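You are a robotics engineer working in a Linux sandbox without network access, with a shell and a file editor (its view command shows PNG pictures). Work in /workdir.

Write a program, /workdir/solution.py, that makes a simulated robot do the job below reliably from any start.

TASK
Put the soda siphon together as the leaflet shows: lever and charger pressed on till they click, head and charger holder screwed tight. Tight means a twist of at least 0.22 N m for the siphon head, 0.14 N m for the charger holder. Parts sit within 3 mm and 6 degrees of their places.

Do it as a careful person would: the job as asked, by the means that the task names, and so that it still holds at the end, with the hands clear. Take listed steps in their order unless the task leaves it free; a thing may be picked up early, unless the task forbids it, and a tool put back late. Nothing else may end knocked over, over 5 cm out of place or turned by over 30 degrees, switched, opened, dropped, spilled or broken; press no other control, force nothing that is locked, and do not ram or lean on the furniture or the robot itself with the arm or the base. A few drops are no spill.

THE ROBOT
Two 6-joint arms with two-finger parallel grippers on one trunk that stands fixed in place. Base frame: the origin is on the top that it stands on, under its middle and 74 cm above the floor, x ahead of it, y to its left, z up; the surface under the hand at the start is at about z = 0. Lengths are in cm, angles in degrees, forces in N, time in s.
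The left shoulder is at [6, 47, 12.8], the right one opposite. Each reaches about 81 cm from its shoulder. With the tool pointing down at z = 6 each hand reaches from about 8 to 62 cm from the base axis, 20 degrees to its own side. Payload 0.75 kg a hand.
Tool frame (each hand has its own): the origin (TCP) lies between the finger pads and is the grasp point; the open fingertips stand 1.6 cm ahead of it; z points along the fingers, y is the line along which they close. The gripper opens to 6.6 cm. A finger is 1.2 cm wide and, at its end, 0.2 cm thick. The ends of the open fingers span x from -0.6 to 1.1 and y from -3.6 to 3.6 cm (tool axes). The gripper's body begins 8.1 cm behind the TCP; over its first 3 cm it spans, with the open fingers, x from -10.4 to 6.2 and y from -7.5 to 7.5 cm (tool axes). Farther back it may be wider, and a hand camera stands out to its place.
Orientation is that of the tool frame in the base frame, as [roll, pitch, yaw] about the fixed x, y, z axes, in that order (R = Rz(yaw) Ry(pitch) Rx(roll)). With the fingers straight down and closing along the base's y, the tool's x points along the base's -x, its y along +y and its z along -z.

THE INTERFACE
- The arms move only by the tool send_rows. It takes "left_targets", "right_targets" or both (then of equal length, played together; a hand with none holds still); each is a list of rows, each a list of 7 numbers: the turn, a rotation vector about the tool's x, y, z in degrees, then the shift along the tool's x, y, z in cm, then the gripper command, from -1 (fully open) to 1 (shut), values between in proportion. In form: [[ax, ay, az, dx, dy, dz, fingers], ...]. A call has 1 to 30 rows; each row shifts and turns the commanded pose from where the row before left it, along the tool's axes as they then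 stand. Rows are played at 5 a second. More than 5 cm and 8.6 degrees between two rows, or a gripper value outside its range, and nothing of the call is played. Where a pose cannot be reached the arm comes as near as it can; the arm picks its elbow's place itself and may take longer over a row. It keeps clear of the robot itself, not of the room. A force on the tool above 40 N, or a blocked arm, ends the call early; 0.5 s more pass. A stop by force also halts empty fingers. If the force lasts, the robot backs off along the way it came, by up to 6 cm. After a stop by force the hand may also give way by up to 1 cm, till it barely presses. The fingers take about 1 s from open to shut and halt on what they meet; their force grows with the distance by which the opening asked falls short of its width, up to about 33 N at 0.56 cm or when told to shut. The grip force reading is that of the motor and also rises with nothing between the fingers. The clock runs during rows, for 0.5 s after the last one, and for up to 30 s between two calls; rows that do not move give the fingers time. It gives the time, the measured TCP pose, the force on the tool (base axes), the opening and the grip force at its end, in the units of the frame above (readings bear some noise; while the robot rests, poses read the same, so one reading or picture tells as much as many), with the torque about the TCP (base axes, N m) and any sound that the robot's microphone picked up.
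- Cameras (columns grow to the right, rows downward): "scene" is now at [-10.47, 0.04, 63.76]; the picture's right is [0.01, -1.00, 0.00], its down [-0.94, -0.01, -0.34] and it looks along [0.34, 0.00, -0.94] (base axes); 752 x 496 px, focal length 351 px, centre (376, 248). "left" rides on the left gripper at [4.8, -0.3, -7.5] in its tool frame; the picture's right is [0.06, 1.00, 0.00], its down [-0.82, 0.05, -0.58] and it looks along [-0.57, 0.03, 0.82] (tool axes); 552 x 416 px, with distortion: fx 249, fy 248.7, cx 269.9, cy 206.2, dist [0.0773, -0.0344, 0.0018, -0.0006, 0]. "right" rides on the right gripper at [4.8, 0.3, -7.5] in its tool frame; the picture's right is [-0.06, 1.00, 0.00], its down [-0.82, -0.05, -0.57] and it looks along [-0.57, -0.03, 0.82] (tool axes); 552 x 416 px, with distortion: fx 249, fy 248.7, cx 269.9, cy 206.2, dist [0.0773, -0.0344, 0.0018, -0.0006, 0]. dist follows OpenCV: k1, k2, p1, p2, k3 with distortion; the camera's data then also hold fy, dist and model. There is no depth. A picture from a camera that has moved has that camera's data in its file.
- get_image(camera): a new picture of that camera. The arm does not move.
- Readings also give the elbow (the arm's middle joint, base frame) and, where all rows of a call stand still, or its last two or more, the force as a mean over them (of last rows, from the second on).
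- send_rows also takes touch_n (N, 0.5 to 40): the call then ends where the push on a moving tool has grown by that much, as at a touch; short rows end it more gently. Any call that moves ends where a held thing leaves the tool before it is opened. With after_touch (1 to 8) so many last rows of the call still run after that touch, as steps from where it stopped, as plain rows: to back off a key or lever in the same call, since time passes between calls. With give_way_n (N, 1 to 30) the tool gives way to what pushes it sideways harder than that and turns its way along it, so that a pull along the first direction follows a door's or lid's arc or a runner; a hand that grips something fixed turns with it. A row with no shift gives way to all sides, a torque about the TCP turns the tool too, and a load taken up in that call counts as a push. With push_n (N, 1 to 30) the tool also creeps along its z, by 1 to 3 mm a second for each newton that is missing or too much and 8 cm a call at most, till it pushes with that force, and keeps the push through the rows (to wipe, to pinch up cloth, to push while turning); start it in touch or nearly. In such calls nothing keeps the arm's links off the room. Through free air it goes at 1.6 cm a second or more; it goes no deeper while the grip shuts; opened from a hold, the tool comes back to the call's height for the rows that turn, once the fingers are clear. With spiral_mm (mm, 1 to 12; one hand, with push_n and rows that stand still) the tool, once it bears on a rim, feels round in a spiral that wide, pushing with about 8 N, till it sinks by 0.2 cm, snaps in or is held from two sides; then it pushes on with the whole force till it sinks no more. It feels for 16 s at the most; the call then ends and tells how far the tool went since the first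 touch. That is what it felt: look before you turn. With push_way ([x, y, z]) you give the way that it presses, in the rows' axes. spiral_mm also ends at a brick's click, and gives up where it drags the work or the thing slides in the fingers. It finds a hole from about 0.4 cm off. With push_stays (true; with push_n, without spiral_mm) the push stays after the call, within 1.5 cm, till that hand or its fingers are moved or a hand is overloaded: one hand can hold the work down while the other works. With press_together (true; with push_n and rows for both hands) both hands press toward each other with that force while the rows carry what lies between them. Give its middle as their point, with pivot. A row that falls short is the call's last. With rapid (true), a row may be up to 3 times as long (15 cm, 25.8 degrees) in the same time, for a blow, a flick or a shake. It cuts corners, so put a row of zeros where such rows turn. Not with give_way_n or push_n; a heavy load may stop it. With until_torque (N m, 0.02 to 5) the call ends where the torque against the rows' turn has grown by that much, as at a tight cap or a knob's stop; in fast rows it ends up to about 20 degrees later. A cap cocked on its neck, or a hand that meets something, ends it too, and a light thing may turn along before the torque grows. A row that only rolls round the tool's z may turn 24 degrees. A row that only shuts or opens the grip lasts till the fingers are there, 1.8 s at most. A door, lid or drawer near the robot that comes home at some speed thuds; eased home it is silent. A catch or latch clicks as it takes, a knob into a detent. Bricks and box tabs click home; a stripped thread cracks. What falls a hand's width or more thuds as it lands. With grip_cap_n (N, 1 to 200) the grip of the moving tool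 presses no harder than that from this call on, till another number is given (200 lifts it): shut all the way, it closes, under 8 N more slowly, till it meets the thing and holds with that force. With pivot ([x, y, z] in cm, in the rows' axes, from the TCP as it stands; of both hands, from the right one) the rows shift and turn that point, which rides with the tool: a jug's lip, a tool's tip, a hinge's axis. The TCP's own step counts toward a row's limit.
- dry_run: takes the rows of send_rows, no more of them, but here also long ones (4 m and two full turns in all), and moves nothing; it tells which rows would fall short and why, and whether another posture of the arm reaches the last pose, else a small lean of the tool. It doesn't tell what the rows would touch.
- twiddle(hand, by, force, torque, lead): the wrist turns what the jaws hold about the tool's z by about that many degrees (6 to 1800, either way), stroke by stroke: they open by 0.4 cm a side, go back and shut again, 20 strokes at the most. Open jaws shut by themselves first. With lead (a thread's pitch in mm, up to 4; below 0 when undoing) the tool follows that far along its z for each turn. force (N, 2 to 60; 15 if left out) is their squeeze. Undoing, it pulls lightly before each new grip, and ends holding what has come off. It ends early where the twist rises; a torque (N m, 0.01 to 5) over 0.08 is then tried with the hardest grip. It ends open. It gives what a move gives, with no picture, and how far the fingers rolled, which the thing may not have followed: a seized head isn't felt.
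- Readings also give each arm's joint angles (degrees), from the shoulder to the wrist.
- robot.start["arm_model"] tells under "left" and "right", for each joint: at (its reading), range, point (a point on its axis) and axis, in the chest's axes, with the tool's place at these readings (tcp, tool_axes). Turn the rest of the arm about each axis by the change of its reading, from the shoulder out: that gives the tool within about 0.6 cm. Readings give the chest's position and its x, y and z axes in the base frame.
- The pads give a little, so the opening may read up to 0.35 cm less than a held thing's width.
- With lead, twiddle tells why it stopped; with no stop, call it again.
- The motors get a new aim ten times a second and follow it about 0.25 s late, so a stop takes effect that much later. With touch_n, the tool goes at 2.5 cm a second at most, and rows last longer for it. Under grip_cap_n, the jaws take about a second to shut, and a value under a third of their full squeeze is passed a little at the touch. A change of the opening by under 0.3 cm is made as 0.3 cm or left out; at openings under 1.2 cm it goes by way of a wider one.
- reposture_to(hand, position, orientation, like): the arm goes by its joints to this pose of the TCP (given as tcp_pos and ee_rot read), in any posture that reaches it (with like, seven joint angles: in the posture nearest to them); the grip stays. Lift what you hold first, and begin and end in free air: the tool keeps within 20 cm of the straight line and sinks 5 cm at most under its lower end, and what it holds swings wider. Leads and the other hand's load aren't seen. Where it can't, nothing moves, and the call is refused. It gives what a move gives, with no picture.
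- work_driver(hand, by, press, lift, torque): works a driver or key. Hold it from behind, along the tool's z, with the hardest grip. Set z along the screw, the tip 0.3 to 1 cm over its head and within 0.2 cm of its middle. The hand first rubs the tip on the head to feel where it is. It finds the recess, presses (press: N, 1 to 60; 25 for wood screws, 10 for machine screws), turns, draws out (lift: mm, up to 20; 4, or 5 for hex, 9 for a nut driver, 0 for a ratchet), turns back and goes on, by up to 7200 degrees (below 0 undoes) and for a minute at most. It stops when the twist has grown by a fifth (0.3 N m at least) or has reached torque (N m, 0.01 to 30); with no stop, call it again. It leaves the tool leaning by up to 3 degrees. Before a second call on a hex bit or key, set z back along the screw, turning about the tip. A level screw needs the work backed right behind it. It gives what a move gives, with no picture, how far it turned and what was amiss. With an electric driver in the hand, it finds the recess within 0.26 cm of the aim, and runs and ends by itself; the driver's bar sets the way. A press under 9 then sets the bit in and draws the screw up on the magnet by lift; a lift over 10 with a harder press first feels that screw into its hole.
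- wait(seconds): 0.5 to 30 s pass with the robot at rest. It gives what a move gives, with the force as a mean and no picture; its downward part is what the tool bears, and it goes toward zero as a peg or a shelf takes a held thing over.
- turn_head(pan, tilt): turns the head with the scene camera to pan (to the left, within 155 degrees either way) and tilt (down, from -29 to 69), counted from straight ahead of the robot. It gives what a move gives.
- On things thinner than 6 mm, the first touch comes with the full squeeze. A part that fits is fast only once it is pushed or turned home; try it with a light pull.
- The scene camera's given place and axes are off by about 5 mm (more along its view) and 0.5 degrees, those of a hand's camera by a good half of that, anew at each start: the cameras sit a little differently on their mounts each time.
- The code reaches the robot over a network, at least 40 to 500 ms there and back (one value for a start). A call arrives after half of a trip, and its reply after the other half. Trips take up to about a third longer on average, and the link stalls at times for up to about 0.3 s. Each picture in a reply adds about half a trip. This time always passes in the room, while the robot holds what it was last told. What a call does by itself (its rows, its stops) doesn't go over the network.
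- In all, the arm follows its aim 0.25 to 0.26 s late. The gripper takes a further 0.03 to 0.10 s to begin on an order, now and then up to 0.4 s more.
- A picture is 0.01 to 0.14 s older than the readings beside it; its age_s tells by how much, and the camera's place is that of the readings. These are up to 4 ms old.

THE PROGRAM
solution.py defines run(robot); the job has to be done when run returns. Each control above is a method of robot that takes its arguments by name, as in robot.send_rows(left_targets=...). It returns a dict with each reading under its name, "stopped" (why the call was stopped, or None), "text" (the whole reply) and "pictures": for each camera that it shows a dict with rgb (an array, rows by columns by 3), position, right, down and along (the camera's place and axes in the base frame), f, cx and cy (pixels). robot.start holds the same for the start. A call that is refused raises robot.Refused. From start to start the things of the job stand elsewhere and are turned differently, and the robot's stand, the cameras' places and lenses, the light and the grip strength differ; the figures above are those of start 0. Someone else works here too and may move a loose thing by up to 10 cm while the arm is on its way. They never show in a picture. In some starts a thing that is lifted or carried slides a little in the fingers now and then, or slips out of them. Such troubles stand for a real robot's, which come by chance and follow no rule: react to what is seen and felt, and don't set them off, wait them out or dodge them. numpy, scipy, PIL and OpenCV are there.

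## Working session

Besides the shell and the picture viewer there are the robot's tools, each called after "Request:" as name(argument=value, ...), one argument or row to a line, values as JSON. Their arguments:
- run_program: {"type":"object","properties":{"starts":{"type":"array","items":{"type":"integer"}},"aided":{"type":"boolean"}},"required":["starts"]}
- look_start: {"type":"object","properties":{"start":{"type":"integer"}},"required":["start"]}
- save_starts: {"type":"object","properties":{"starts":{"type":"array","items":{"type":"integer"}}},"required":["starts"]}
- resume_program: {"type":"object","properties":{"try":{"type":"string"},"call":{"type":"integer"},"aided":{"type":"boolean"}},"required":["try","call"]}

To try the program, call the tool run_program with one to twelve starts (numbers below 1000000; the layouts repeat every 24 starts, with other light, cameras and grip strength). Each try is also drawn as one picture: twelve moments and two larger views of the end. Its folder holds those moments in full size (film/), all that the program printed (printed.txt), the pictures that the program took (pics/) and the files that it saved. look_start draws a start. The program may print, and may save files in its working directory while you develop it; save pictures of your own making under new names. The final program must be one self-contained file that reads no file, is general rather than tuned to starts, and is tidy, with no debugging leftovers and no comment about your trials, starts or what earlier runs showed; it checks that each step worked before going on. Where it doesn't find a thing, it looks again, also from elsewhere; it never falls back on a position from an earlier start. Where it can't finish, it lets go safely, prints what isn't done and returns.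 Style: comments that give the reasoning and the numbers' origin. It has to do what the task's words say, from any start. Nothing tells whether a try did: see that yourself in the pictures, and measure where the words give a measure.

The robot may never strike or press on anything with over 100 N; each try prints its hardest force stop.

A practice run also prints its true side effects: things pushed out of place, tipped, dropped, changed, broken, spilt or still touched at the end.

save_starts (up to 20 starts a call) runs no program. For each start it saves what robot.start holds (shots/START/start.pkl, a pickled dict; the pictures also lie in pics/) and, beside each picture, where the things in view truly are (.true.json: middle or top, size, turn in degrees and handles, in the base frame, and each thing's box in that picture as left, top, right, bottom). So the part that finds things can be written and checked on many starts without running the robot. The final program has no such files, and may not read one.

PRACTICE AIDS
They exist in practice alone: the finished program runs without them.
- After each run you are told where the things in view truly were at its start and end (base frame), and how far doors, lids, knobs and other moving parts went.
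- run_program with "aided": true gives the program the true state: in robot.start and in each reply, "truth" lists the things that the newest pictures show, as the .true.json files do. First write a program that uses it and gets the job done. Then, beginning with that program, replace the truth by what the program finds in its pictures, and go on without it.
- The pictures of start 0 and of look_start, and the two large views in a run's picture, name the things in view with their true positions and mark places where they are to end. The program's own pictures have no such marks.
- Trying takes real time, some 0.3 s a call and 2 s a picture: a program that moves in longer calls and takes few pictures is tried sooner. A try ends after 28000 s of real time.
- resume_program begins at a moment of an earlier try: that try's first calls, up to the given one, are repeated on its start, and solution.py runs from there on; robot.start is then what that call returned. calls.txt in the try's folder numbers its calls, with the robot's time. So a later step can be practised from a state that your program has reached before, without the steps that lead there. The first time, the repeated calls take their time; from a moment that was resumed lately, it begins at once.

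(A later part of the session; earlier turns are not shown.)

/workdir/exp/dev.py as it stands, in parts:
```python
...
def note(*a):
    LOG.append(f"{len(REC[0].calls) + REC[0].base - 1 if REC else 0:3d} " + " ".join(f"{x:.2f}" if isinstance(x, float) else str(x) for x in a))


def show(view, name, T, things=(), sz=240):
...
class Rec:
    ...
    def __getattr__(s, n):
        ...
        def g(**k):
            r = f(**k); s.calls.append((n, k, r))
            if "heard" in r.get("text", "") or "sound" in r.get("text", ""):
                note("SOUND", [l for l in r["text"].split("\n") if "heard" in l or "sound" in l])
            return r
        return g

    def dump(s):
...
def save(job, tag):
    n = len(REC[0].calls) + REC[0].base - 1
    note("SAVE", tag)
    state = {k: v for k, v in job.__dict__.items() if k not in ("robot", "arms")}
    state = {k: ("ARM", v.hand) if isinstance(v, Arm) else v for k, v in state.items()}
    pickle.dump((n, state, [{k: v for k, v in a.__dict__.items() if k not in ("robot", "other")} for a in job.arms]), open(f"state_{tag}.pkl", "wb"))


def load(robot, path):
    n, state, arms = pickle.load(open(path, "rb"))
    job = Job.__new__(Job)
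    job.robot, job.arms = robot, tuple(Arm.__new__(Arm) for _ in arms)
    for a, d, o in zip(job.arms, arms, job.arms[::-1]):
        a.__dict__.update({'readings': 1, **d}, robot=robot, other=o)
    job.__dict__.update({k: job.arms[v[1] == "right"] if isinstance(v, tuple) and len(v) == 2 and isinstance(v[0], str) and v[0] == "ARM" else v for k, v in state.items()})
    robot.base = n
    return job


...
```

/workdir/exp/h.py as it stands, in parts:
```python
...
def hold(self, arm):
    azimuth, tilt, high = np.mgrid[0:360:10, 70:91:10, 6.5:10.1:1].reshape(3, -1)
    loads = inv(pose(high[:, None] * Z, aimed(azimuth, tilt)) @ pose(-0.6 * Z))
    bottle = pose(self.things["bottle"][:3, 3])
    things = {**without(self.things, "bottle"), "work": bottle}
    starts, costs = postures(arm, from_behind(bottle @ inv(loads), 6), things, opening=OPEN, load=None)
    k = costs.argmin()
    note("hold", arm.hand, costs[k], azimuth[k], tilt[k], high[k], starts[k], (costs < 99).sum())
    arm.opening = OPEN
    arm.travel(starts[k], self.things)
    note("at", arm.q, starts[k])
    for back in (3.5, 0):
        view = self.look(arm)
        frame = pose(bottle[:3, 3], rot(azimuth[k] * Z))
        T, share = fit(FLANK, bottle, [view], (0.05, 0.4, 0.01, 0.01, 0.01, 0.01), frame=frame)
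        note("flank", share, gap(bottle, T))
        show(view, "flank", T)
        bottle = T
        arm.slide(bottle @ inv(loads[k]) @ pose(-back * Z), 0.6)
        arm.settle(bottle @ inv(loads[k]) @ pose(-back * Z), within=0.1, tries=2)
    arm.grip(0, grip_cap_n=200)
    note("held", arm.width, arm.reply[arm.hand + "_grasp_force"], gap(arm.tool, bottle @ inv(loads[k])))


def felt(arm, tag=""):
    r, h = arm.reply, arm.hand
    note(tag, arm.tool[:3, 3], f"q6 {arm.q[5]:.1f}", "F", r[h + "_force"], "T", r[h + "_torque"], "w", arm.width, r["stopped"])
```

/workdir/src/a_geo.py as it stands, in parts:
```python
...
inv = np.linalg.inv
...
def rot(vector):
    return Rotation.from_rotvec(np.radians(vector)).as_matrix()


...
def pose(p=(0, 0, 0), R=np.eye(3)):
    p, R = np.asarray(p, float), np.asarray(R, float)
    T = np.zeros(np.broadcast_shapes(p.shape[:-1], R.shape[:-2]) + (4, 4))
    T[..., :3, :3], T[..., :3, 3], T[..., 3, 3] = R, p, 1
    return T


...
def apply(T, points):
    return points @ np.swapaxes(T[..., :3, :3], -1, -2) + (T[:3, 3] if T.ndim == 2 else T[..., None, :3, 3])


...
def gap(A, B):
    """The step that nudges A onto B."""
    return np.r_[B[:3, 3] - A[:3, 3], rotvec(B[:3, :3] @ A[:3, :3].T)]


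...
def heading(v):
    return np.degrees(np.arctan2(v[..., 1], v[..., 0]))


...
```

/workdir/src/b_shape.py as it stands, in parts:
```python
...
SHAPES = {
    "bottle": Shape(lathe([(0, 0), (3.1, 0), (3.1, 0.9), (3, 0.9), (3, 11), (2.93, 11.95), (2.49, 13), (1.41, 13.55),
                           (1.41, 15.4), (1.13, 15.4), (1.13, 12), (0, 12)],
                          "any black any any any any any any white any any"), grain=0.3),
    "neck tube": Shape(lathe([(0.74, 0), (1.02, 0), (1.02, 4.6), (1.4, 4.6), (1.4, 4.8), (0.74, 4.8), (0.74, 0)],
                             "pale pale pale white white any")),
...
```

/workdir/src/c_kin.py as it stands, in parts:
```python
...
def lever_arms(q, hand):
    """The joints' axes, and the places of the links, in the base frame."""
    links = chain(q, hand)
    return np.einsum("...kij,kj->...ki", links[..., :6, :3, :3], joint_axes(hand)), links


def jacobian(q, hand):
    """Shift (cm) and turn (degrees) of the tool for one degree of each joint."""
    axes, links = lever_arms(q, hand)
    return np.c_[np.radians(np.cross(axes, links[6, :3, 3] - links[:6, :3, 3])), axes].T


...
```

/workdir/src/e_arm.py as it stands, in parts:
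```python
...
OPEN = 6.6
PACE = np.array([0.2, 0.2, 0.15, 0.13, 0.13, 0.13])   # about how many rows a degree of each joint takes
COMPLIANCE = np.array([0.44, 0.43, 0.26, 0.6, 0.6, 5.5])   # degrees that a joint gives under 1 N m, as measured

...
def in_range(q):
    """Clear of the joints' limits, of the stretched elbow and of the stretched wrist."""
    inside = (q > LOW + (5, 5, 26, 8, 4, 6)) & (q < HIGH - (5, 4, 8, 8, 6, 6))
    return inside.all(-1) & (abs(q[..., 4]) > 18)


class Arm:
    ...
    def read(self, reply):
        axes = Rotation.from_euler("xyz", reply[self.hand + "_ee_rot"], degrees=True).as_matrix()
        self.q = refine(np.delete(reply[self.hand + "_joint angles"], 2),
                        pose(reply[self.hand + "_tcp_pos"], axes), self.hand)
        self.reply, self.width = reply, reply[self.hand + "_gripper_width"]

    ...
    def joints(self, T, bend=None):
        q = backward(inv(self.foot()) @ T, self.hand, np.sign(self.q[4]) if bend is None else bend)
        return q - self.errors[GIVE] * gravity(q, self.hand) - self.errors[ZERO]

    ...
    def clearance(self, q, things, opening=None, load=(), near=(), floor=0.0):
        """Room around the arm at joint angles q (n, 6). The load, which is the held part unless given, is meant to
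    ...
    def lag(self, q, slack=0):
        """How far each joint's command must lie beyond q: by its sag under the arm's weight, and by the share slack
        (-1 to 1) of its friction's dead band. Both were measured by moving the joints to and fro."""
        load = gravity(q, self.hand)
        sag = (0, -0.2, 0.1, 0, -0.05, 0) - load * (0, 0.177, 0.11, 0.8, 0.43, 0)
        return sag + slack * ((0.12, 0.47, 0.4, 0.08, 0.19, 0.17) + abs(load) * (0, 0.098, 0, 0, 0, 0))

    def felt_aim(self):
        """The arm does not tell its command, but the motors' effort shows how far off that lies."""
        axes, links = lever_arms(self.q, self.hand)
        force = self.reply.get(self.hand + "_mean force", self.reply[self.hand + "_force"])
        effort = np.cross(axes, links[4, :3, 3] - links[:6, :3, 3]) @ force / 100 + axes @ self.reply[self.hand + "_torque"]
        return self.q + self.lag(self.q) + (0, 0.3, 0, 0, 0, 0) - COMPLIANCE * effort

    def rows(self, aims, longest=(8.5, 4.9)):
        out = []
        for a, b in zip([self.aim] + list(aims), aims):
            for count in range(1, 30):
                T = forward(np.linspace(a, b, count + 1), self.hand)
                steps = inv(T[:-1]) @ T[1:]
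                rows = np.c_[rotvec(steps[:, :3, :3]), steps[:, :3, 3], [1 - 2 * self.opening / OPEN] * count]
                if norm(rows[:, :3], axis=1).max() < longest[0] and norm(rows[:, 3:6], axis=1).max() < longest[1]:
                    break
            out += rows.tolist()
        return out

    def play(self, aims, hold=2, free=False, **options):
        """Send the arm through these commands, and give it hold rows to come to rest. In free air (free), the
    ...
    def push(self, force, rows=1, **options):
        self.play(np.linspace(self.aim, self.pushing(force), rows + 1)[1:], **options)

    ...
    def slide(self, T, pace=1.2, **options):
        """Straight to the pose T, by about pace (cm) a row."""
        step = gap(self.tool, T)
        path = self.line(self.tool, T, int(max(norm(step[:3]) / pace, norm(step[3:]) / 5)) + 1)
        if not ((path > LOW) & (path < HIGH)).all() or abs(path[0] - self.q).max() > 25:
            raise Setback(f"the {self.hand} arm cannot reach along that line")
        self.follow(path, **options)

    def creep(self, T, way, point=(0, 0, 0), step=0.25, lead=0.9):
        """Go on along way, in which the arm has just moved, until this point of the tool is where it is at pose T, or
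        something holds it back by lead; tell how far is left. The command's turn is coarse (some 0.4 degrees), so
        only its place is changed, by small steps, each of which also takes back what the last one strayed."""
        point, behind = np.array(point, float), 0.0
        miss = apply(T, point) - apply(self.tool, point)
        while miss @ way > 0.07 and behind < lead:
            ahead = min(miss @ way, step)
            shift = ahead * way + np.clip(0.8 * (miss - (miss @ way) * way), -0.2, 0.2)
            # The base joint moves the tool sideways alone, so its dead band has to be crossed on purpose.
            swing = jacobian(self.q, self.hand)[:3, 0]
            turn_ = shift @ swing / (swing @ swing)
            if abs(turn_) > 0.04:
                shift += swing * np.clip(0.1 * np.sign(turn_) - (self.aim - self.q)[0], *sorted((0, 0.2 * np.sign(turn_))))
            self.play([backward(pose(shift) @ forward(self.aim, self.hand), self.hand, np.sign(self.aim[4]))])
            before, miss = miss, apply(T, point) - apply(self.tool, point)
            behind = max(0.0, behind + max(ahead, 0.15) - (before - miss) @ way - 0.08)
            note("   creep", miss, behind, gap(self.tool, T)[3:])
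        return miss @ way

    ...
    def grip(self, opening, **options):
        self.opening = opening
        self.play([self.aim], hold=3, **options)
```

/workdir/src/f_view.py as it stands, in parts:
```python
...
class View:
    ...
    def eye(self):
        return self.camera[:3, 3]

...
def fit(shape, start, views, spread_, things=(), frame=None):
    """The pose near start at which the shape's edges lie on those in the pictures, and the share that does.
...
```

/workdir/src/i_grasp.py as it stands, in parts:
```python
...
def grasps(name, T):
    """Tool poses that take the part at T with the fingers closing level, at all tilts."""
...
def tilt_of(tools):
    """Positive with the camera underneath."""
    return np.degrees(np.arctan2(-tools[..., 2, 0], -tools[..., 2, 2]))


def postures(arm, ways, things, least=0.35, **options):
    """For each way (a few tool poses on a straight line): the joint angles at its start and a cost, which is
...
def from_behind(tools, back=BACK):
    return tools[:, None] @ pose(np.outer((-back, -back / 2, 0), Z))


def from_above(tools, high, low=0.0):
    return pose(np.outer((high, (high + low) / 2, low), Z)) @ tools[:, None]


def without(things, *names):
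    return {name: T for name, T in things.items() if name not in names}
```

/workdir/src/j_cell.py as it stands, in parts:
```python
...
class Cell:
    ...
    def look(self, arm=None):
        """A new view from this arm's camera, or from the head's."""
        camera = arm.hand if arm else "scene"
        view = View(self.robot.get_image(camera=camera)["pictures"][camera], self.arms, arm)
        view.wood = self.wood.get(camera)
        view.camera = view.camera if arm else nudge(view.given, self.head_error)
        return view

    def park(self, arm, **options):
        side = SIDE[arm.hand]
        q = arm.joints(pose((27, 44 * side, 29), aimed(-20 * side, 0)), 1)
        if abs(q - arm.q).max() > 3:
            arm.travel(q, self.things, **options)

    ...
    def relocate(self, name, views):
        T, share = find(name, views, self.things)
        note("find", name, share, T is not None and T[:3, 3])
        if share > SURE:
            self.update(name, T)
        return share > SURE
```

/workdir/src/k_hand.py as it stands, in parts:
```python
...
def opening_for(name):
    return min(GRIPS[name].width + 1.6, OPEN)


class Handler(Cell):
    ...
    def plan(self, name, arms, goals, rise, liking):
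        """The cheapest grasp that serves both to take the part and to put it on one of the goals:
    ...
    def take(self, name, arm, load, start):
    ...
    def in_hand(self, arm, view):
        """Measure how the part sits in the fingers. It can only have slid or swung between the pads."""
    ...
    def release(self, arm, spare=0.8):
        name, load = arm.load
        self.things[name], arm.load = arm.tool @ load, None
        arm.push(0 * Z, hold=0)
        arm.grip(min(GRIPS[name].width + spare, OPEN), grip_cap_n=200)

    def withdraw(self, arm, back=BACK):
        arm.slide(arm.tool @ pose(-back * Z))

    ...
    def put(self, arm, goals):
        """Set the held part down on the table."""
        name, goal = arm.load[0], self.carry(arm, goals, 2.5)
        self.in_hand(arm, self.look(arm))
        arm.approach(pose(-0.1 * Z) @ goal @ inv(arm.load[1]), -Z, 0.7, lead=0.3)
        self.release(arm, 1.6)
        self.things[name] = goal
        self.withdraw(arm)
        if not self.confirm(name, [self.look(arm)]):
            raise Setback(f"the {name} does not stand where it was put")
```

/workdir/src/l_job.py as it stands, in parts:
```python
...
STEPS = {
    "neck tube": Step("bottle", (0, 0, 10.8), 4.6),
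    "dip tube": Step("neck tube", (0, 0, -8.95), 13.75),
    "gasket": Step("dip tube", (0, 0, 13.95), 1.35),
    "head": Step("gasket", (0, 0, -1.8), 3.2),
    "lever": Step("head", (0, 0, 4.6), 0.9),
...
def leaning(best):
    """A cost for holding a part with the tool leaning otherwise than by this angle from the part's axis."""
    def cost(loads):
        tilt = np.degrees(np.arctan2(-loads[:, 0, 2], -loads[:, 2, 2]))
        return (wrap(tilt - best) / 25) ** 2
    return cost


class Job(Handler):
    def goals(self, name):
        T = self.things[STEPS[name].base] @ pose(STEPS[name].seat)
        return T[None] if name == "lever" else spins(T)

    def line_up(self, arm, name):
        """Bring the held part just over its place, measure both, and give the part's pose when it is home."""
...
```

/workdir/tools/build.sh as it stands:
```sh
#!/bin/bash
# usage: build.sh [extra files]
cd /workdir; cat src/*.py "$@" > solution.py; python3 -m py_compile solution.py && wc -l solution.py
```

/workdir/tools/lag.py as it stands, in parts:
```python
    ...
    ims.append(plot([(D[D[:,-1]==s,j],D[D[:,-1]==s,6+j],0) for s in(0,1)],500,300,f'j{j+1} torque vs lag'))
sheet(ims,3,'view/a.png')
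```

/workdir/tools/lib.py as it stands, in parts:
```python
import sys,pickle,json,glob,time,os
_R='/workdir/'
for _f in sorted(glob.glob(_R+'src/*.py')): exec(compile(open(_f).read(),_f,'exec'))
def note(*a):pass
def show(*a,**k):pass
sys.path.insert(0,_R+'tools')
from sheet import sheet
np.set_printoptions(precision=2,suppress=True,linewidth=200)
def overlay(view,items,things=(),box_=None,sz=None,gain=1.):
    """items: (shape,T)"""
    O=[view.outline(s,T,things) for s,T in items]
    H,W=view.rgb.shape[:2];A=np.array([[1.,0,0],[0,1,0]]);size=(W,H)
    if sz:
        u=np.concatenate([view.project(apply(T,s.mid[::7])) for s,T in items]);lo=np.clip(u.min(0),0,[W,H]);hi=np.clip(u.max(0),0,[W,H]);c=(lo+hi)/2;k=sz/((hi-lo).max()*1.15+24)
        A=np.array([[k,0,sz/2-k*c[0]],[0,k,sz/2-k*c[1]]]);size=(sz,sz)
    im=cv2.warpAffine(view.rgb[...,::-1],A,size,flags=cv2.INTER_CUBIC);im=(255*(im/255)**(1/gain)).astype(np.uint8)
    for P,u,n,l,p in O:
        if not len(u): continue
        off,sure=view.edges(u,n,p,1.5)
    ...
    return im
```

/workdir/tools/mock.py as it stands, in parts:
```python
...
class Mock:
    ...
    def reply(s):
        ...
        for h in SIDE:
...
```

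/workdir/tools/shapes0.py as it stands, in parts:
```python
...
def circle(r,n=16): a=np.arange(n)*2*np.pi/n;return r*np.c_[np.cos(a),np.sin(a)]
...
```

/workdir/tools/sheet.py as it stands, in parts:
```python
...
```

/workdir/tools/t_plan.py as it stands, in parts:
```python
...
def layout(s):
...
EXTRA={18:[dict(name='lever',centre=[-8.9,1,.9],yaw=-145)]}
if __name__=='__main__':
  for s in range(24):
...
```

```bash
cd /workdir && python3 - <<'EOF'
s=open('exp/dev.py').read()
s=s.replace("def load(robot, path):","def load(robot, path, call=None):").replace("    robot.base = n\n","""    robot.base = call or n
    if call:
        for a in job.arms:
            a.read(robot.start)
            a.aim, a.readings = a.felt_aim(), 1
""")
s=s.replace('''            if "heard" in r.get("text", "") or "sound" in r.get("text", ""):
                note("SOUND", [l for l in r["text"].split("\\n") if "heard" in l or "sound" in l])
''','''            odd = [l for l in r.get("text", "").split("\\n") if l and not l.startswith(("time", "left", "right", "chest", "head pan", "picture"))]
            if odd and n != "get_image":
                note("TEXT", odd, [k for k in r if not k.startswith(("time", "left", "right", "chest", "head pan", "picture", "text", "stopped"))])
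''')
open('exp/dev.py','w').write(s)
EOF
cat > exp/m5.py <<'EOF'

def main(robot):
    job = load(robot, "/workdir/runs/017_start5/state_tight.pkl", 321)
    left, arm = job.arms
    for k in range(34):
        arm.play([arm.aim + [0, 0, 0, 0, 0, 3 if k < 3 else 1]])
        note(f"aim {arm.aim[5]:.1f} q6 {arm.q[5]:.2f}", arm.reply["right_torque"][2], "left", left.reply["left_torque"][2], left.reply["left_ee_rot"])
    view = job.look(arm)
EOF
tools/build.sh exp/dev.py exp/h.py exp/m5.py
```

```text
1550 solution.py
```

Request:
resume_program(
  try="017_start5",
  call=321,
)

```text
start 5: the program ran to its end; ended at 698 s after 35 calls; force stops 0; side effects: siphon bottle is still touched; siphon head is still touched; picture: runs/018_start5/film.png
truly, at the start (base frame, cm): soda siphon bottle middle [16.9, 3.2, 7.7], turned -120.0 degrees; neck tube middle [3.2, 24.8, 2.4], turned 27.0 degrees; dip tube middle [14.2, 25.0, 8.2], turned -98.0 degrees; gasket middle [3.6, 19.0, 0.4], turned -81.0 degrees; siphon head middle [12.6, -17.3, 2.8], turned -172.0 degrees; siphon lever middle [4.9, -31.0, 0.9], turned 4.0 degrees; soda charger middle [8.3, -7.4, 0.9], turned 52.0 degrees; charger holder middle [-2.5, -22.6, 1.4], turned 94.0 degrees; leaflet middle [38.1, -4.0, 13.3], turned -87.0 degrees; drying block middle [14.2, 25.0, 1.5], turned -98.0 degrees; leaflet middle [60.1, 1.0, 13.3], turned 90.0 degrees
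truly, at the end (base frame, cm): soda siphon bottle middle [16.9, 3.0, 7.7], turned -124.0 degrees; siphon head middle [18.7, 1.5, 17.0], turned 20.0 degrees; siphon lever middle [4.9, -31.0, 0.9], turned 4.0 degrees; soda charger middle [8.3, -7.4, 0.9], turned 52.0 degrees; charger holder middle [-2.5, -22.6, 1.4], turned 94.0 degrees; leaflet middle [38.1, -4.0, 13.3], turned -87.0 degrees; drying block middle [14.2, 25.0, 1.5], turned -98.0 degrees
```

```bash
cd /workdir && cat runs/018_start5/log.txt | cut -c1-170
```

```text
322 aim 83.6 q6 83.12 0.09 left -0.01 [159.0, 84.3, 107.8]
323 aim 86.6 q6 86.03 0.13 left 0.00 [158.9, 84.3, 107.8]
324 aim 89.6 q6 88.71 0.14 left -0.09 [159.2, 84.3, 108.1]
325 aim 90.6 q6 89.82 0.24 left -0.07 [159.1, 84.3, 108.0]
326 aim 91.6 q6 90.32 0.21 left -0.17 [159.2, 84.3, 108.0]
327 aim 92.6 q6 91.52 0.31 left -0.17 [159.2, 84.3, 108.1]
328 aim 93.6 q6 91.92 0.37 left -0.25 [159.5, 84.3, 108.4]
329 aim 94.6 q6 92.82 0.39 left -0.25 [159.7, 84.3, 108.5]
330 aim 95.6 q6 93.82 0.40 left -0.21 [159.3, 84.3, 108.1]
331 aim 96.6 q6 94.73 0.50 left -0.32 [159.3, 84.3, 108.1]
332 aim 97.6 q6 95.32 0.53 left -0.36 [159.3, 84.3, 108.1]
333 aim 98.6 q6 96.22 0.56 left -0.33 [159.3, 84.3, 108.1]
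334 aim 99.6 q6 97.03 0.63 left -0.35 [159.2, 84.3, 108.0]
335 aim 100.6 q6 97.94 0.61 left -0.38 [159.1, 84.3, 107.8]
336 aim 101.6 q6 98.90 0.68 left -0.40 [159.1, 84.3, 107.8]
337 aim 102.6 q6 99.69 0.71 left -0.51 [159.1, 84.3, 107.8]
338 aim 103.6 q6 100.70 0.68 left -0.45 [159.1, 84.3, 107.8]
339 aim 104.6 q6 101.62 0.67 left -0.45 [159.1, 84.3, 107.8]
340 aim 105.6 q6 103.02 0.57 left -0.40 [158.7, 84.3, 107.3]
341 aim 106.6 q6 103.53 0.74 left -0.50 [158.9, 84.3, 107.6]
342 aim 107.6 q6 104.12 0.75 left -0.60 [158.8, 84.3, 107.5]
343 aim 108.6 q6 105.31 0.79 left -0.59 [158.9, 84.3, 107.5]
344 aim 109.6 q6 106.21 0.80 left -0.54 [158.8, 84.3, 107.4]
345 aim 110.6 q6 107.53 0.73 left -0.49 [158.4, 84.3, 107.0]
346 aim 111.6 q6 108.51 0.78 left -0.59 [158.3, 84.3, 106.9]
347 aim 112.6 q6 109.35 0.78 left -0.58 [158.0, 84.3, 106.6]
348 aim 113.6 q6 110.72 0.64 left -0.42 [157.6, 84.3, 106.1]
349 aim 114.6 q6 111.79 0.69 left -0.57 [157.3, 84.3, 105.8]
350 aim 115.6 q6 112.23 0.72 left -0.60 [157.3, 84.3, 105.8]
351 aim 116.6 q6 115.31 0.22 left -0.19 [157.3, 84.3, 105.9]
352 aim 117.6 q6 116.11 0.19 left -0.25 [157.4, 84.3, 106.0]
353 aim 118.6 q6 117.21 0.28 left -0.24 [157.0, 84.3, 105.6]
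354 aim 119.6 q6 117.74 0.35 left -0.26 [157.0, 84.3, 105.5]
355 aim 120.6 q6 118.51 0.43 left -0.28 [156.6, 84.3, 105.1]
```

```bash
cd /workdir && python3 - <<'EOF'
s=open('src/e_arm.py').read()
s=s.replace("0.6, 0.6, 5.5])","0.6, 0.6, 4.0])")
a=s.index("    def felt_aim(self):");b=s.index("    def rows(self")
s=s[:a]+'''    def effort(self):
        """The torque that each joint's motor works against, friction and all. The force is given for the wrist."""
        axes, links = lever_arms(self.q, self.hand)
        force = self.reply.get(self.hand + "_mean force", self.reply[self.hand + "_force"])
        return np.cross(axes, links[4, :3, 3] - links[:6, :3, 3]) @ force / 100 + axes @ self.reply[self.hand + "_torque"]

    def felt_aim(self):
        """The arm does not tell its command, but the motors' effort shows how far off that lies."""
        return self.q + self.lag(self.q) + (0, 0.3, 0, 0, 0, 0) - COMPLIANCE * self.effort()

    def bearing(self, way):
        """With how many N the tool pushes along way at least: what shoulder or elbow do beyond their friction."""
        levers = (way @ np.degrees(jacobian(self.q, self.hand)[:3]) / 100)[1:3]
        friction = (self.lag(self.q, 1) - self.lag(self.q))[1:3] / COMPLIANCE[1:3]
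        return (((self.felt_aim() - self.q - self.lag(self.q))[1:3] / COMPLIANCE[1:3] * np.sign(levers) - friction)
                / np.maximum(abs(levers), 0.2)).max()

'''+s[b:]
s=s.replace("step=0.25, lead=0.9):","step=0.25, force=4.0):").replace("something holds it back by lead;","something holds it back with this force;")
s=s.replace("while miss @ way > 0.07 and behind < lead:","while miss @ way > 0.07 and behind < (0.3 if self.bearing(way) > force else 2.0):")
s=s.replace('note("   creep", miss, behind, gap(self.tool, T)[3:])','note("   creep", miss, behind, gap(self.tool, T)[3:], self.bearing(way))')
open('src/e_arm.py','w').write(s)
s=open('src/k_hand.py').read()
s=s.replace(", 0.7, lead=0.3)",", 0.7, force=2)")
open('src/k_hand.py','w').write(s)
EOF
cat > exp/m6.py <<'EOF'

def main(robot):
    job = load(robot, "/workdir/runs/017_start5/state_tight.pkl", 332)
    left, arm = job.arms
    arm.push(0 * Z, hold=0)
    arm.grip(5.3)
    arm.slide(pose(4 * Z) @ arm.tool)
    job.fitted = ["head"]
    for n in ("neck tube", "dip tube", "gasket"):
        job.things.pop(n)
    view = job.look(arm)
    job.things["head"], share = fit(SHAPES["head"], job.things["head"], [view], (0.15, 0.15, 0.15, 0.1, 0.1, 8))
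    note("head", share, job.things["head"][:3, 3], heading(job.things["head"][:3, 0]))
    name = "lever"
    cost, arm, ld, start = job.plan(name, [arm], job.goals(name), STEPS[name].entry + 2.5, leaning(0))
    note("plan", name, cost, start, ld[:3, 2])
    job.take(name, arm, ld, start)
    goal = job.line_up(arm, name)
    save(job, "over")
    tool = goal @ inv(arm.load[1])
    left_ = arm.creep(pose(-0.3 * Z) @ tool, -Z, arm.load[1][:3, 3])
    note("left", left_, (arm.tool @ arm.load[1])[:3, 3], job.things["head"][:3, 3])
    job.in_hand(arm, job.look(arm))
    save(job, "on")
    for f in range(4, 31, 2):
        arm.push(-f * Z)
        felt(arm, f"push {f} {arm.bearing(-Z):.1f}")
    job.in_hand(arm, job.look(arm))
    job.release(arm)
    job.withdraw(arm, 4)
    view = job.look(arm)
    T, share = fit(SHAPES[name], job.things[name], [view], (0.1, 0.1, 0.2, 2, 2, 2))
    H, share2 = fit(SHAPES["head"], job.things["head"], [view], (0.1, 0.1, 0.1, 0.1, 0.1, 2), [(name, T)])
    note("end", share, share2, gap(np.eye(4), inv(H) @ T))
    show(view, name, T)
    show(view, "head", H, [(name, T)])
    job.things[name], job.things["head"] = T, H
    job.fitted.append(name)
    save(job, "lever")
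EOF
tools/build.sh exp/dev.py exp/h.py exp/m6.py
```

```text
1591 solution.py
```

Request:
resume_program(
  try="018_start5",
  call=332,
)

```text
start 5: the program ran to its end; ended at 671 s after 4 calls; force stops 0; side effects: siphon bottle is still touched; picture: runs/019_start5/film.png
truly, at the start (base frame, cm): soda siphon bottle middle [16.9, 3.2, 7.7], turned -120.0 degrees; neck tube middle [3.2, 24.8, 2.4], turned 27.0 degrees; dip tube middle [14.2, 25.0, 8.2], turned -98.0 degrees; gasket middle [3.6, 19.0, 0.4], turned -81.0 degrees; siphon head middle [12.6, -17.3, 2.8], turned -172.0 degrees; siphon lever middle [4.9, -31.0, 0.9], turned 4.0 degrees; soda charger middle [8.3, -7.4, 0.9], turned 52.0 degrees; charger holder middle [-2.5, -22.6, 1.4], turned 94.0 degrees; leaflet middle [38.1, -4.0, 13.3], turned -87.0 degrees; drying block middle [14.2, 25.0, 1.5], turned -98.0 degrees; leaflet middle [60.1, 1.0, 13.3], turned 90.0 degrees
truly, at the end (base frame, cm): soda siphon bottle middle [16.8, 3.1, 7.7], turned -122.0 degrees; siphon head middle [18.8, 2.0, 17.0], turned 27.0 degrees; siphon lever middle [4.9, -31.0, 0.9], turned 4.0 degrees; soda charger middle [8.3, -7.4, 0.9], turned 52.0 degrees; charger holder middle [-2.5, -22.6, 1.4], turned 94.0 degrees; leaflet middle [38.1, -4.0, 13.3], turned -87.0 degrees; drying block middle [14.2, 25.0, 1.5], turned -98.0 degrees
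Traceback (most recent call last):
  File "solution.py", line 1512, in run
    main(robot)
    ~~~~^^^^^^^
  File "solution.py", line 1568, in main
    note("plan", name, cost, start, ld[:3, 2])
                                    ~~^^^^^^^
TypeError: 'NoneType' object is not subscriptable
```

```bash
cd /workdir && cat runs/019_start5/log.txt | cut -c1-170
```

```text
336 head 0.77 [17.44  3.15 14.17] 25.57
336 Traceback (most recent call last):
  File "solution.py", line 1512, in run
    main(robot)
    ~~~~^^^^^^^
  File "solution.py", line 1568, in main
    note("plan", name, cost, start, ld[:3, 2])
                                    ~~^^^^^^^
TypeError: 'NoneType' object is not subscriptable
```

View /workdir/runs/019_start5/shown0.png

```text
The path /workdir/runs/019_start5/shown0.png does not exist. Please provide a valid path.
```

```bash
cd /workdir && cat > tools/off.py <<'EOF'
import sys;sys.path.insert(0,'/workdir/tools')
from lib import *
_n,_s=note,show
exec(open('/workdir/exp/dev.py').read());note,show=_n,_s
class Dummy: pass
def state(path): return load(Dummy(),'/workdir/runs/'+path)
EOF
cat > /tmp/e.py <<'EOF'
import sys;sys.path.insert(0,'/workdir/tools')
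from off import *
job=state('017_start5/state_tight.pkl');l,r=job.arms
job.fitted=['head'];[job.things.pop(n) for n in ("neck tube", "dip tube", "gasket")]
job.things['head']=pose((17.44,3.15,14.17),rot(25.57*Z))
name='lever';T=job.things[name];tools=grasps(name,T);loads=inv(tools)@T
st,c=postures(r,from_behind(tools),without(job.things,name),opening=opening_for(name),load=None,near=['table'])
for k in np.nonzero(c<99)[0]:
    W=from_above(job.goals(name)@inv(loads[k]),3.4,.7);q=r.joints(W[0],1)
    print(tilt_of(tools[k]).round(),c[k].round(1),q[0],in_range(q),r.clearance(np.nan_to_num(q),without(job.things,name),opening=2.4,load=(name,loads[k]),near=['table','bottle','head']))
EOF
python3 /tmp/e.py
```

```text
-38.0 0.7 [nan nan nan nan nan nan] [False False False] [8.21 8.21 8.21]
-30.0 0.5 [nan nan nan nan nan nan] [False False False] [8.21 8.21 8.21]
-23.0 0.5 [nan nan nan nan nan nan] [False False False] [8.21 8.21 8.21]
-15.0 0.5 [nan nan nan nan nan nan] [False False False] [8.21 8.21 8.21]
-7.0 0.5 [nan nan nan nan nan nan] [False False False] [8.21 8.21 8.21]
-0.0 1.5 [ 79.88  44.42  19.09  -4.49 115.67 -39.31] [False  True  True] [2.72 1.48 0.7 ]
```

```bash
cd /workdir && cat > tools/maps.py <<'EOF'
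import sys;sys.path.insert(0,'/workdir/tools')
from t_plan import *
COL={'bottle':(160,140,0),'neck tube':(170,170,170),'dip tube':(90,90,90),'gasket':(0,0,255),'head':(200,0,200),'lever':(0,150,0),'charger':(0,190,230),'holder':(0,0,0),'block':(170,210,230),'leaflet':(255,200,200)}
def draw(things,title,marks=(),k=3.7):
    W,H=int(86*k),int(58*k);im=np.full((H,W,3),255,np.uint8);f=lambda p:np.c_[W/2-p[:,1]*k,(40-p[:,0])*k].astype(np.int32)
    for n in sorted(things,key=lambda n:n not in('block','leaflet')):
        cv2.fillConvexPoly(im,cv2.convexHull(f(apply(things[n],SHAPES[n].mid))),COL[n])
    cv2.circle(im,tuple(f(np.zeros((1,3)))[0].tolist()),int(5*k),(120,80,80),-1)
    for y in(47,-47):
        for r in (10.4,44,50): cv2.circle(im,tuple(f(np.array([[6,y,0.]]))[0].tolist()),int(r*k),(190,190,190),1)
    for p,c in marks: cv2.circle(im,tuple(f(np.array([p],float))[0].tolist()),int(3.1*k),c,2)
    cv2.putText(im,title,(3,14),0,.5,(0,0,0));cv2.rectangle(im,(0,0),(W-1,H-1),(0,0,0));return im
if __name__=='__main__':
    L=[layout(s).things for s in range(24)];pickle.dump(L,open('view/layouts.pkl','wb'))
    I=[draw(t,str(s)) for s,t in enumerate(L)]
    cv2.imwrite('view/a.png',np.concatenate([np.concatenate(I[j:j+6],1) for j in range(0,24,6)]))
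EOF
python3 tools/maps.py
```

```text
(no output)
```

View /workdir/view/a.png

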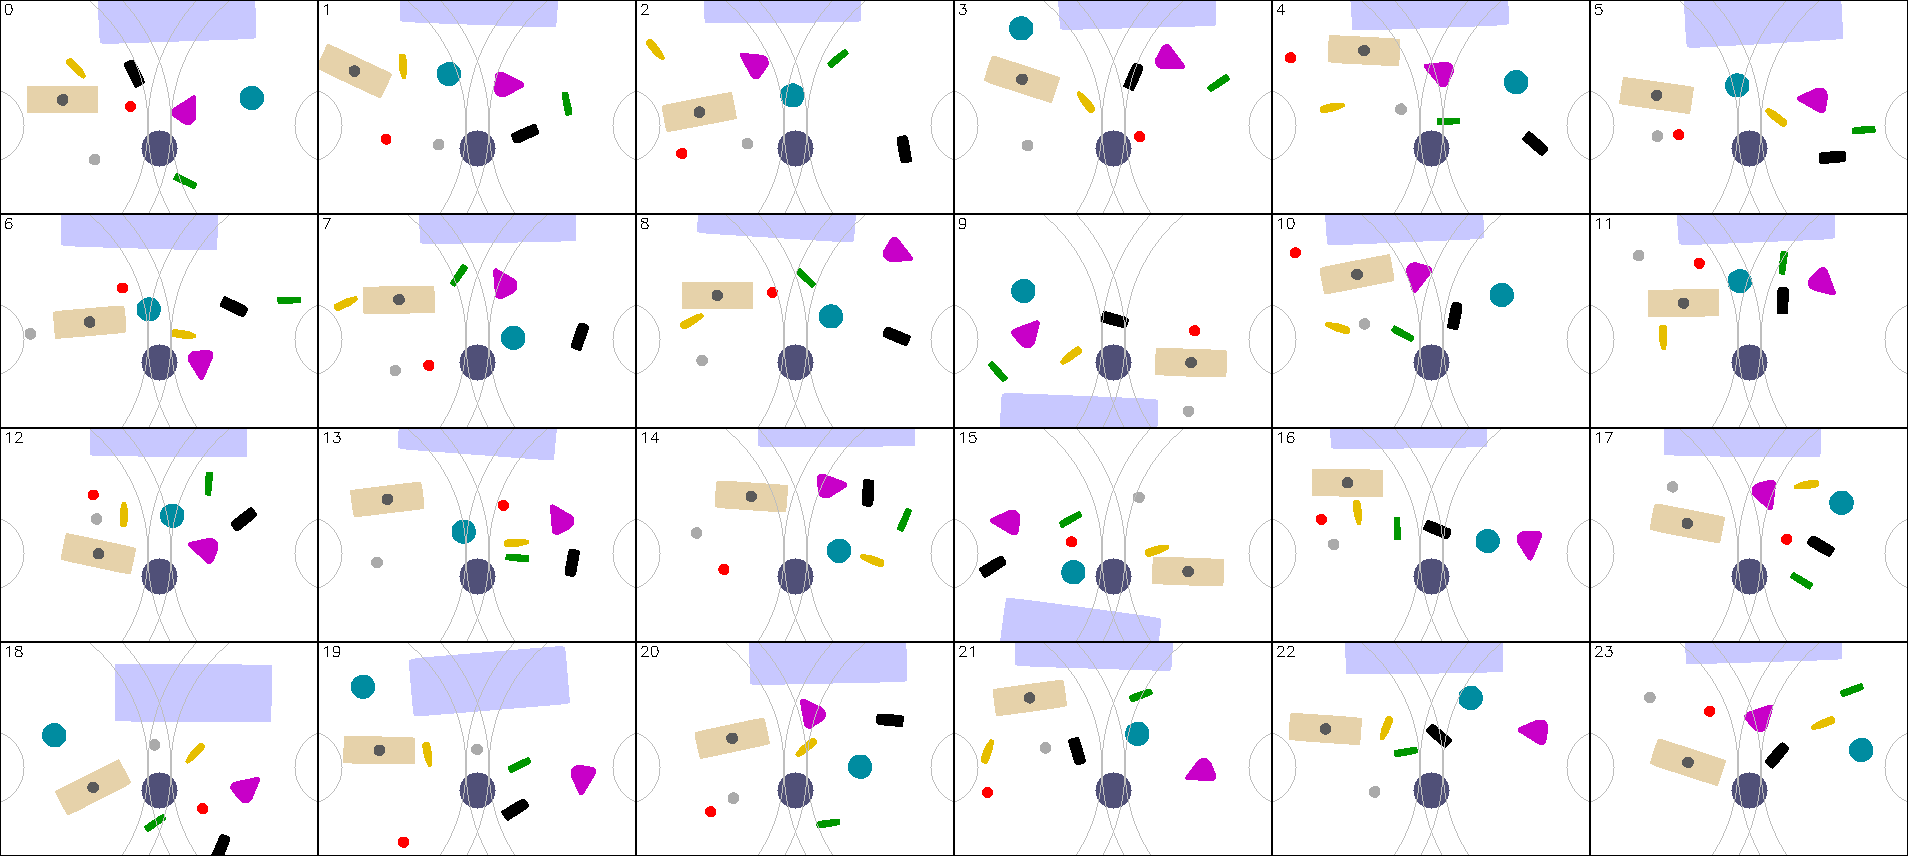

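```bash
cd /workdir && python3 - <<'EOF'
s=open('exp/m6.py').read()
s=s.replace('''    arm.push(0 * Z, hold=0)
    arm.grip(5.3)
''','''    arm.push(0 * Z, hold=0)
    left.grip(OPEN)
    left.slide(left.tool @ pose(-6 * Z))
    H = pose((17.44, 3.15, 14.17), rot(25.57 * Z))
    ld = inv(arm.tool) @ H
    arm.slide(pose(1.0 * Z) @ arm.tool)
    felt(arm, "lifted")
    G = pose((21, -6, 14.17), rot(-40 * Z))
    arm.slide(pose(1.0 * Z) @ G @ inv(ld))
    felt(arm, "moved")
    arm.creep(pose(-0.3 * Z) @ G @ inv(ld), -Z, force=1)
    felt(arm, "down")
    arm.push(0 * Z, hold=0)
    job.things["head"] = G
    job.things["bottle"] = pose((21, -6, 0))
    arm.grip(5.3)
''')
s=s.replace('''    name = "lever"
''','''    job.things["bottle"] = pose(job.things["head"][:3, 3] * (1, 1, 0))
    job.park(arm)
    hold(job, left)
    name = "lever"
''')
open('exp/m6.py','w').write(s)
s=open('exp/h.py').read()
s=s.replace('''        arm.slide(bottle @ inv(loads[k]) @ pose(-back * Z), 0.6)
        arm.settle(bottle @ inv(loads[k]) @ pose(-back * Z), within=0.1, tries=2)
''','''        arm.slide(bottle @ inv(loads[k]) @ pose(-back * Z), 0.6)
''').replace('without(self.things, "bottle"), "work"','without(self.things, "bottle", *self.fitted), "work"')
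open('exp/h.py','w').write(s)
EOF
tools/build.sh exp/dev.py exp/h.py exp/m6.py
```

```text
1607 solution.py
```

Request:
resume_program(
  try="018_start5",
  call=332,
)

```text
start 5: the program ran to its end; ended at 714 s after 26 calls; force stops 0; side effects: siphon bottle is still touched; picture: runs/020_start5/film.png
truly, at the start (base frame, cm): soda siphon bottle middle [16.9, 3.2, 7.7], turned -120.0 degrees; neck tube middle [3.2, 24.8, 2.4], turned 27.0 degrees; dip tube middle [14.2, 25.0, 8.2], turned -98.0 degrees; gasket middle [3.6, 19.0, 0.4], turned -81.0 degrees; siphon head middle [12.6, -17.3, 2.8], turned -172.0 degrees; siphon lever middle [4.9, -31.0, 0.9], turned 4.0 degrees; soda charger middle [8.3, -7.4, 0.9], turned 52.0 degrees; charger holder middle [-2.5, -22.6, 1.4], turned 94.0 degrees; leaflet middle [38.1, -4.0, 13.3], turned -87.0 degrees; drying block middle [14.2, 25.0, 1.5], turned -98.0 degrees; leaflet middle [60.1, 1.0, 13.3], turned 90.0 degrees
truly, at the end (base frame, cm): soda siphon bottle middle [20.8, -6.0, 7.7], turned 165.0 degrees; siphon head middle [20.2, -8.3, 17.0], turned -46.0 degrees; siphon lever middle [11.5, -29.8, 0.9], turned 5.0 degrees; soda charger middle [8.3, -7.4, 0.9], turned 52.0 degrees; charger holder middle [-2.5, -22.6, 1.4], turned 94.0 degrees; leaflet middle [38.1, -4.0, 13.3], turned -87.0 degrees; drying block middle [14.2, 25.0, 1.5], turned -98.0 degrees
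Traceback (most recent call last):
  File "solution.py", line 1512, in run
    main(robot)
    ~~~~^^^^^^^
  File "solution.py", line 1585, in main
    job.take(name, arm, ld, start)
    ~~~~~~~~^^^^^^^^^^^^^^^^^^^^^^
  File "solution.py", line 1297, in take
    raise Setback(f"the {name} is not where it was")
<run_path>.Setback: the lever is not where it was
```

```bash
cd /workdir && cat runs/020_start5/log.txt | cut -c1-170
```

```text
336 lifted [17.36  3.09 18.44] q6 95.3 F [-3.5, -19.1, -11.3] T [0.31, -0.02, 0.01] w 3.94 None
337 moved [20.74 -5.94 18.17] q6 154.3 F [5.9, 19.0, -0.2] T [-0.29, 0.11, 0.01] w 3.94 None
338    creep [-0.01  0.05 -0.84] 0.00 [-0.36  0.13  0.35] -5.14
339    creep [-0.03  0.03 -0.62] 0.00 [-0.49  0.21  0.33] -5.20
340    creep [-0.02  0.02 -0.58] 0.13 [-0.59  0.22  0.43] -5.22
341    creep [ 0.03  0.04 -0.36] 0.08 [-0.55  0.27  0.45] -4.97
342    creep [ 0.05 -0.07 -0.33] 0.23 [-0.86  0.38  0.48] -2.64
343    creep [ 0.07 -0.03 -0.35] 0.41 [-1.21  0.48  0.49] -0.74
344    creep [ 0.06 -0.05 -0.34] 0.58 [-1.32  0.45  0.51] -1.99
345    creep [ 0.06 -0.08 -0.33] 0.74 [-1.69  0.54  0.53] 2.20
345 down [20.86 -5.89 17.47] q6 154.7 F [4.2, 15.4, 7.4] T [-0.44, 0.23, -0.05] w 3.94 None
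349 head 0.76 [21.03 -5.72 14.18] -40.80
350 hold left 1.26 290.00 90.00 9.50 [ 77.12  24.91 134.48   7.43 -64.6   -4.65] 25
351 at [ 77.29  24.51 134.61   7.22 -64.95  -4.28] [ 77.12  24.91 134.48   7.43 -64.6   -4.65]
352 flank 0.26 [-0.16 -0.1  -0.    0.   -0.   -0.  ]
354 flank 0.19 [ 0.23  0.02 -0.    0.   -0.    0.  ]
356 held 6.09 32.70 [-0.09  0.02 -0.31  0.56 -0.15 -0.23]
356 plan lever 2.22 [ 96.44 -25.51 147.29  -4.16  65.03   0.46] [ 0.13 -0.   -0.99]
358 confirm lever 0.00 [0. 0. 0. 0. 0. 0.]
358 Traceback (most recent call last):
  File "solution.py", line 1512, in run
    main(robot)
    ~~~~^^^^^^^
  File "solution.py", line 1585, in main
    job.take(name, arm, ld, start)
    ~~~~~~~~^^^^^^^^^^^^^^^^^^^^^^
  File "solution.py", line 1297, in take
    raise Setback(f"the {name} is not where it was")
<run_path>.Setback: the lever is not where it was
```

View /workdir/runs/020_start5/shown0.png

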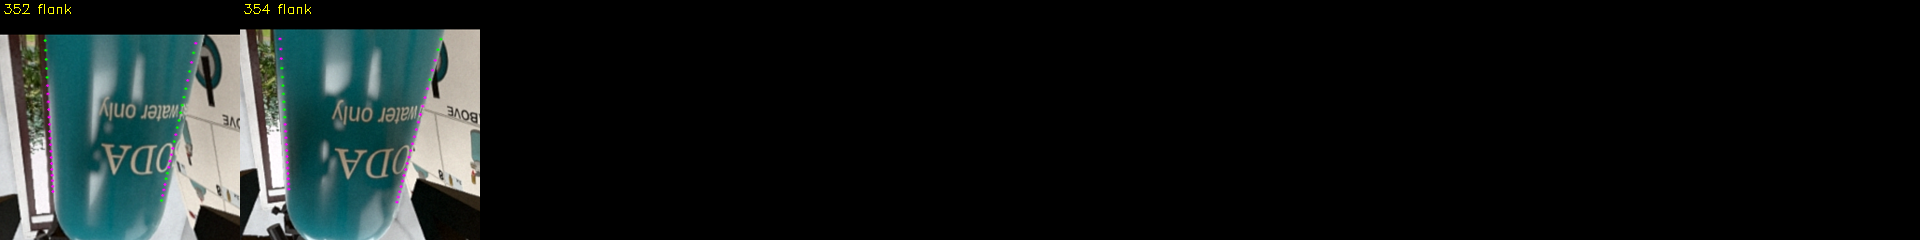

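```bash
cd /workdir && cat > exp/m6.py <<'EOF'

def main(robot):
    job = load(robot, "/workdir/runs/017_start5/state_tight.pkl", 358)
    left, arm = job.arms
    left.opening, arm.opening = 0, 3.17
    job.fitted = ["head"]
    for n in ("neck tube", "dip tube", "gasket"):
        job.things.pop(n)
    job.things["head"] = pose((21.03, -5.72, 14.18), rot(-43 * Z))
    job.things["bottle"] = pose((21.03, -5.72, 0))
    name = "lever"
    views = [job.look(arm)]
    job.park(arm)
    views += [job.look()]
    job.relocate(name, views)
    cost, arm, ld, start = job.plan(name, [arm], job.goals(name), STEPS[name].entry + 2.5, leaning(0))
    note("plan", name, cost, start, ld[:3, 2])
    job.take(name, arm, ld, start)
    goal = job.line_up(arm, name)
    save(job, "over")
    tool = goal @ inv(arm.load[1])
    left_ = arm.creep(pose(-0.3 * Z) @ tool, -Z, arm.load[1][:3, 3])
    note("left", left_, (arm.tool @ arm.load[1])[:3, 3], job.things["head"][:3, 3])
    job.in_hand(arm, job.look(arm))
    save(job, "on")
    for f in range(4, 31, 2):
        arm.push(-f * Z)
        felt(arm, f"push {f} {arm.bearing(-Z):.1f}")
    job.in_hand(arm, job.look(arm))
    job.release(arm)
    job.withdraw(arm, 4)
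    view = job.look(arm)
    T, share = fit(SHAPES[name], job.things[name], [view], (0.1, 0.1, 0.2, 2, 2, 2))
    H, share2 = fit(SHAPES["head"], job.things["head"], [view], (0.1, 0.1, 0.1, 0.1, 0.1, 2), [(name, T)])
    note("end", share, share2, gap(np.eye(4), inv(H) @ T))
    show(view, name, T)
    show(view, "head", H, [(name, T)])
    job.things[name], job.things["head"] = T, H
    job.fitted.append(name)
    save(job, "lever")
EOF
tools/build.sh exp/dev.py exp/h.py exp/m6.py
```

```text
1591 solution.py
```

Request:
resume_program(
  try="020_start5",
  call=358,
)

```text
start 5: the program ran to its end; ended at 719 s after 3 calls; force stops 0; side effects: siphon bottle is still touched; picture: runs/021_start5/film.png
truly, at the start (base frame, cm): soda siphon bottle middle [16.9, 3.2, 7.7], turned -120.0 degrees; neck tube middle [3.2, 24.8, 2.4], turned 27.0 degrees; dip tube middle [14.2, 25.0, 8.2], turned -98.0 degrees; gasket middle [3.6, 19.0, 0.4], turned -81.0 degrees; siphon head middle [12.6, -17.3, 2.8], turned -172.0 degrees; siphon lever middle [4.9, -31.0, 0.9], turned 4.0 degrees; soda charger middle [8.3, -7.4, 0.9], turned 52.0 degrees; charger holder middle [-2.5, -22.6, 1.4], turned 94.0 degrees; leaflet middle [38.1, -4.0, 13.3], turned -87.0 degrees; drying block middle [14.2, 25.0, 1.5], turned -98.0 degrees; leaflet middle [60.1, 1.0, 13.3], turned 90.0 degrees
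truly, at the end (base frame, cm): soda siphon bottle middle [20.8, -6.0, 7.7], turned 165.0 degrees; siphon head middle [20.2, -8.3, 17.0], turned -46.0 degrees; siphon lever middle [11.5, -29.8, 0.9], turned 5.0 degrees; soda charger middle [8.3, -7.4, 0.9], turned 52.0 degrees; charger holder middle [-2.5, -22.6, 1.4], turned 94.0 degrees; leaflet middle [38.1, -4.0, 13.3], turned -87.0 degrees; drying block middle [14.2, 25.0, 1.5], turned -98.0 degrees; leaflet middle [60.1, 1.0, 13.3], turned 90.0 degrees
Traceback (most recent call last):
  File "solution.py", line 1512, in run
    main(robot)
    ~~~~^^^^^^^
  File "solution.py", line 1568, in main
    note("plan", name, cost, start, ld[:3, 2])
                                    ~~^^^^^^^
TypeError: 'NoneType' object is not subscriptable
```

```bash
cd /workdir && cat runs/021_start5/log.txt | cut -c1-170
```

```text
361 find lever 0.41 [ 30.57 -10.47  -0.  ]
361 Traceback (most recent call last):
  File "solution.py", line 1512, in run
    main(robot)
    ~~~~^^^^^^^
  File "solution.py", line 1568, in main
    note("plan", name, cost, start, ld[:3, 2])
                                    ~~^^^^^^^
TypeError: 'NoneType' object is not subscriptable
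```

View /workdir/runs/021_start5/shown0.png

```text
The path /workdir/runs/021_start5/shown0.png does not exist. Please provide a valid path.
```

```bash
cd /workdir && ls runs/021_start5/pics && python3 tools/sheet.py view/a.png 2 1 runs/021_start5/pics/*.png
```

```text
409_right.json
409_right.png
410_right.json
410_right.png
412_scene.json
412_scene.png
```

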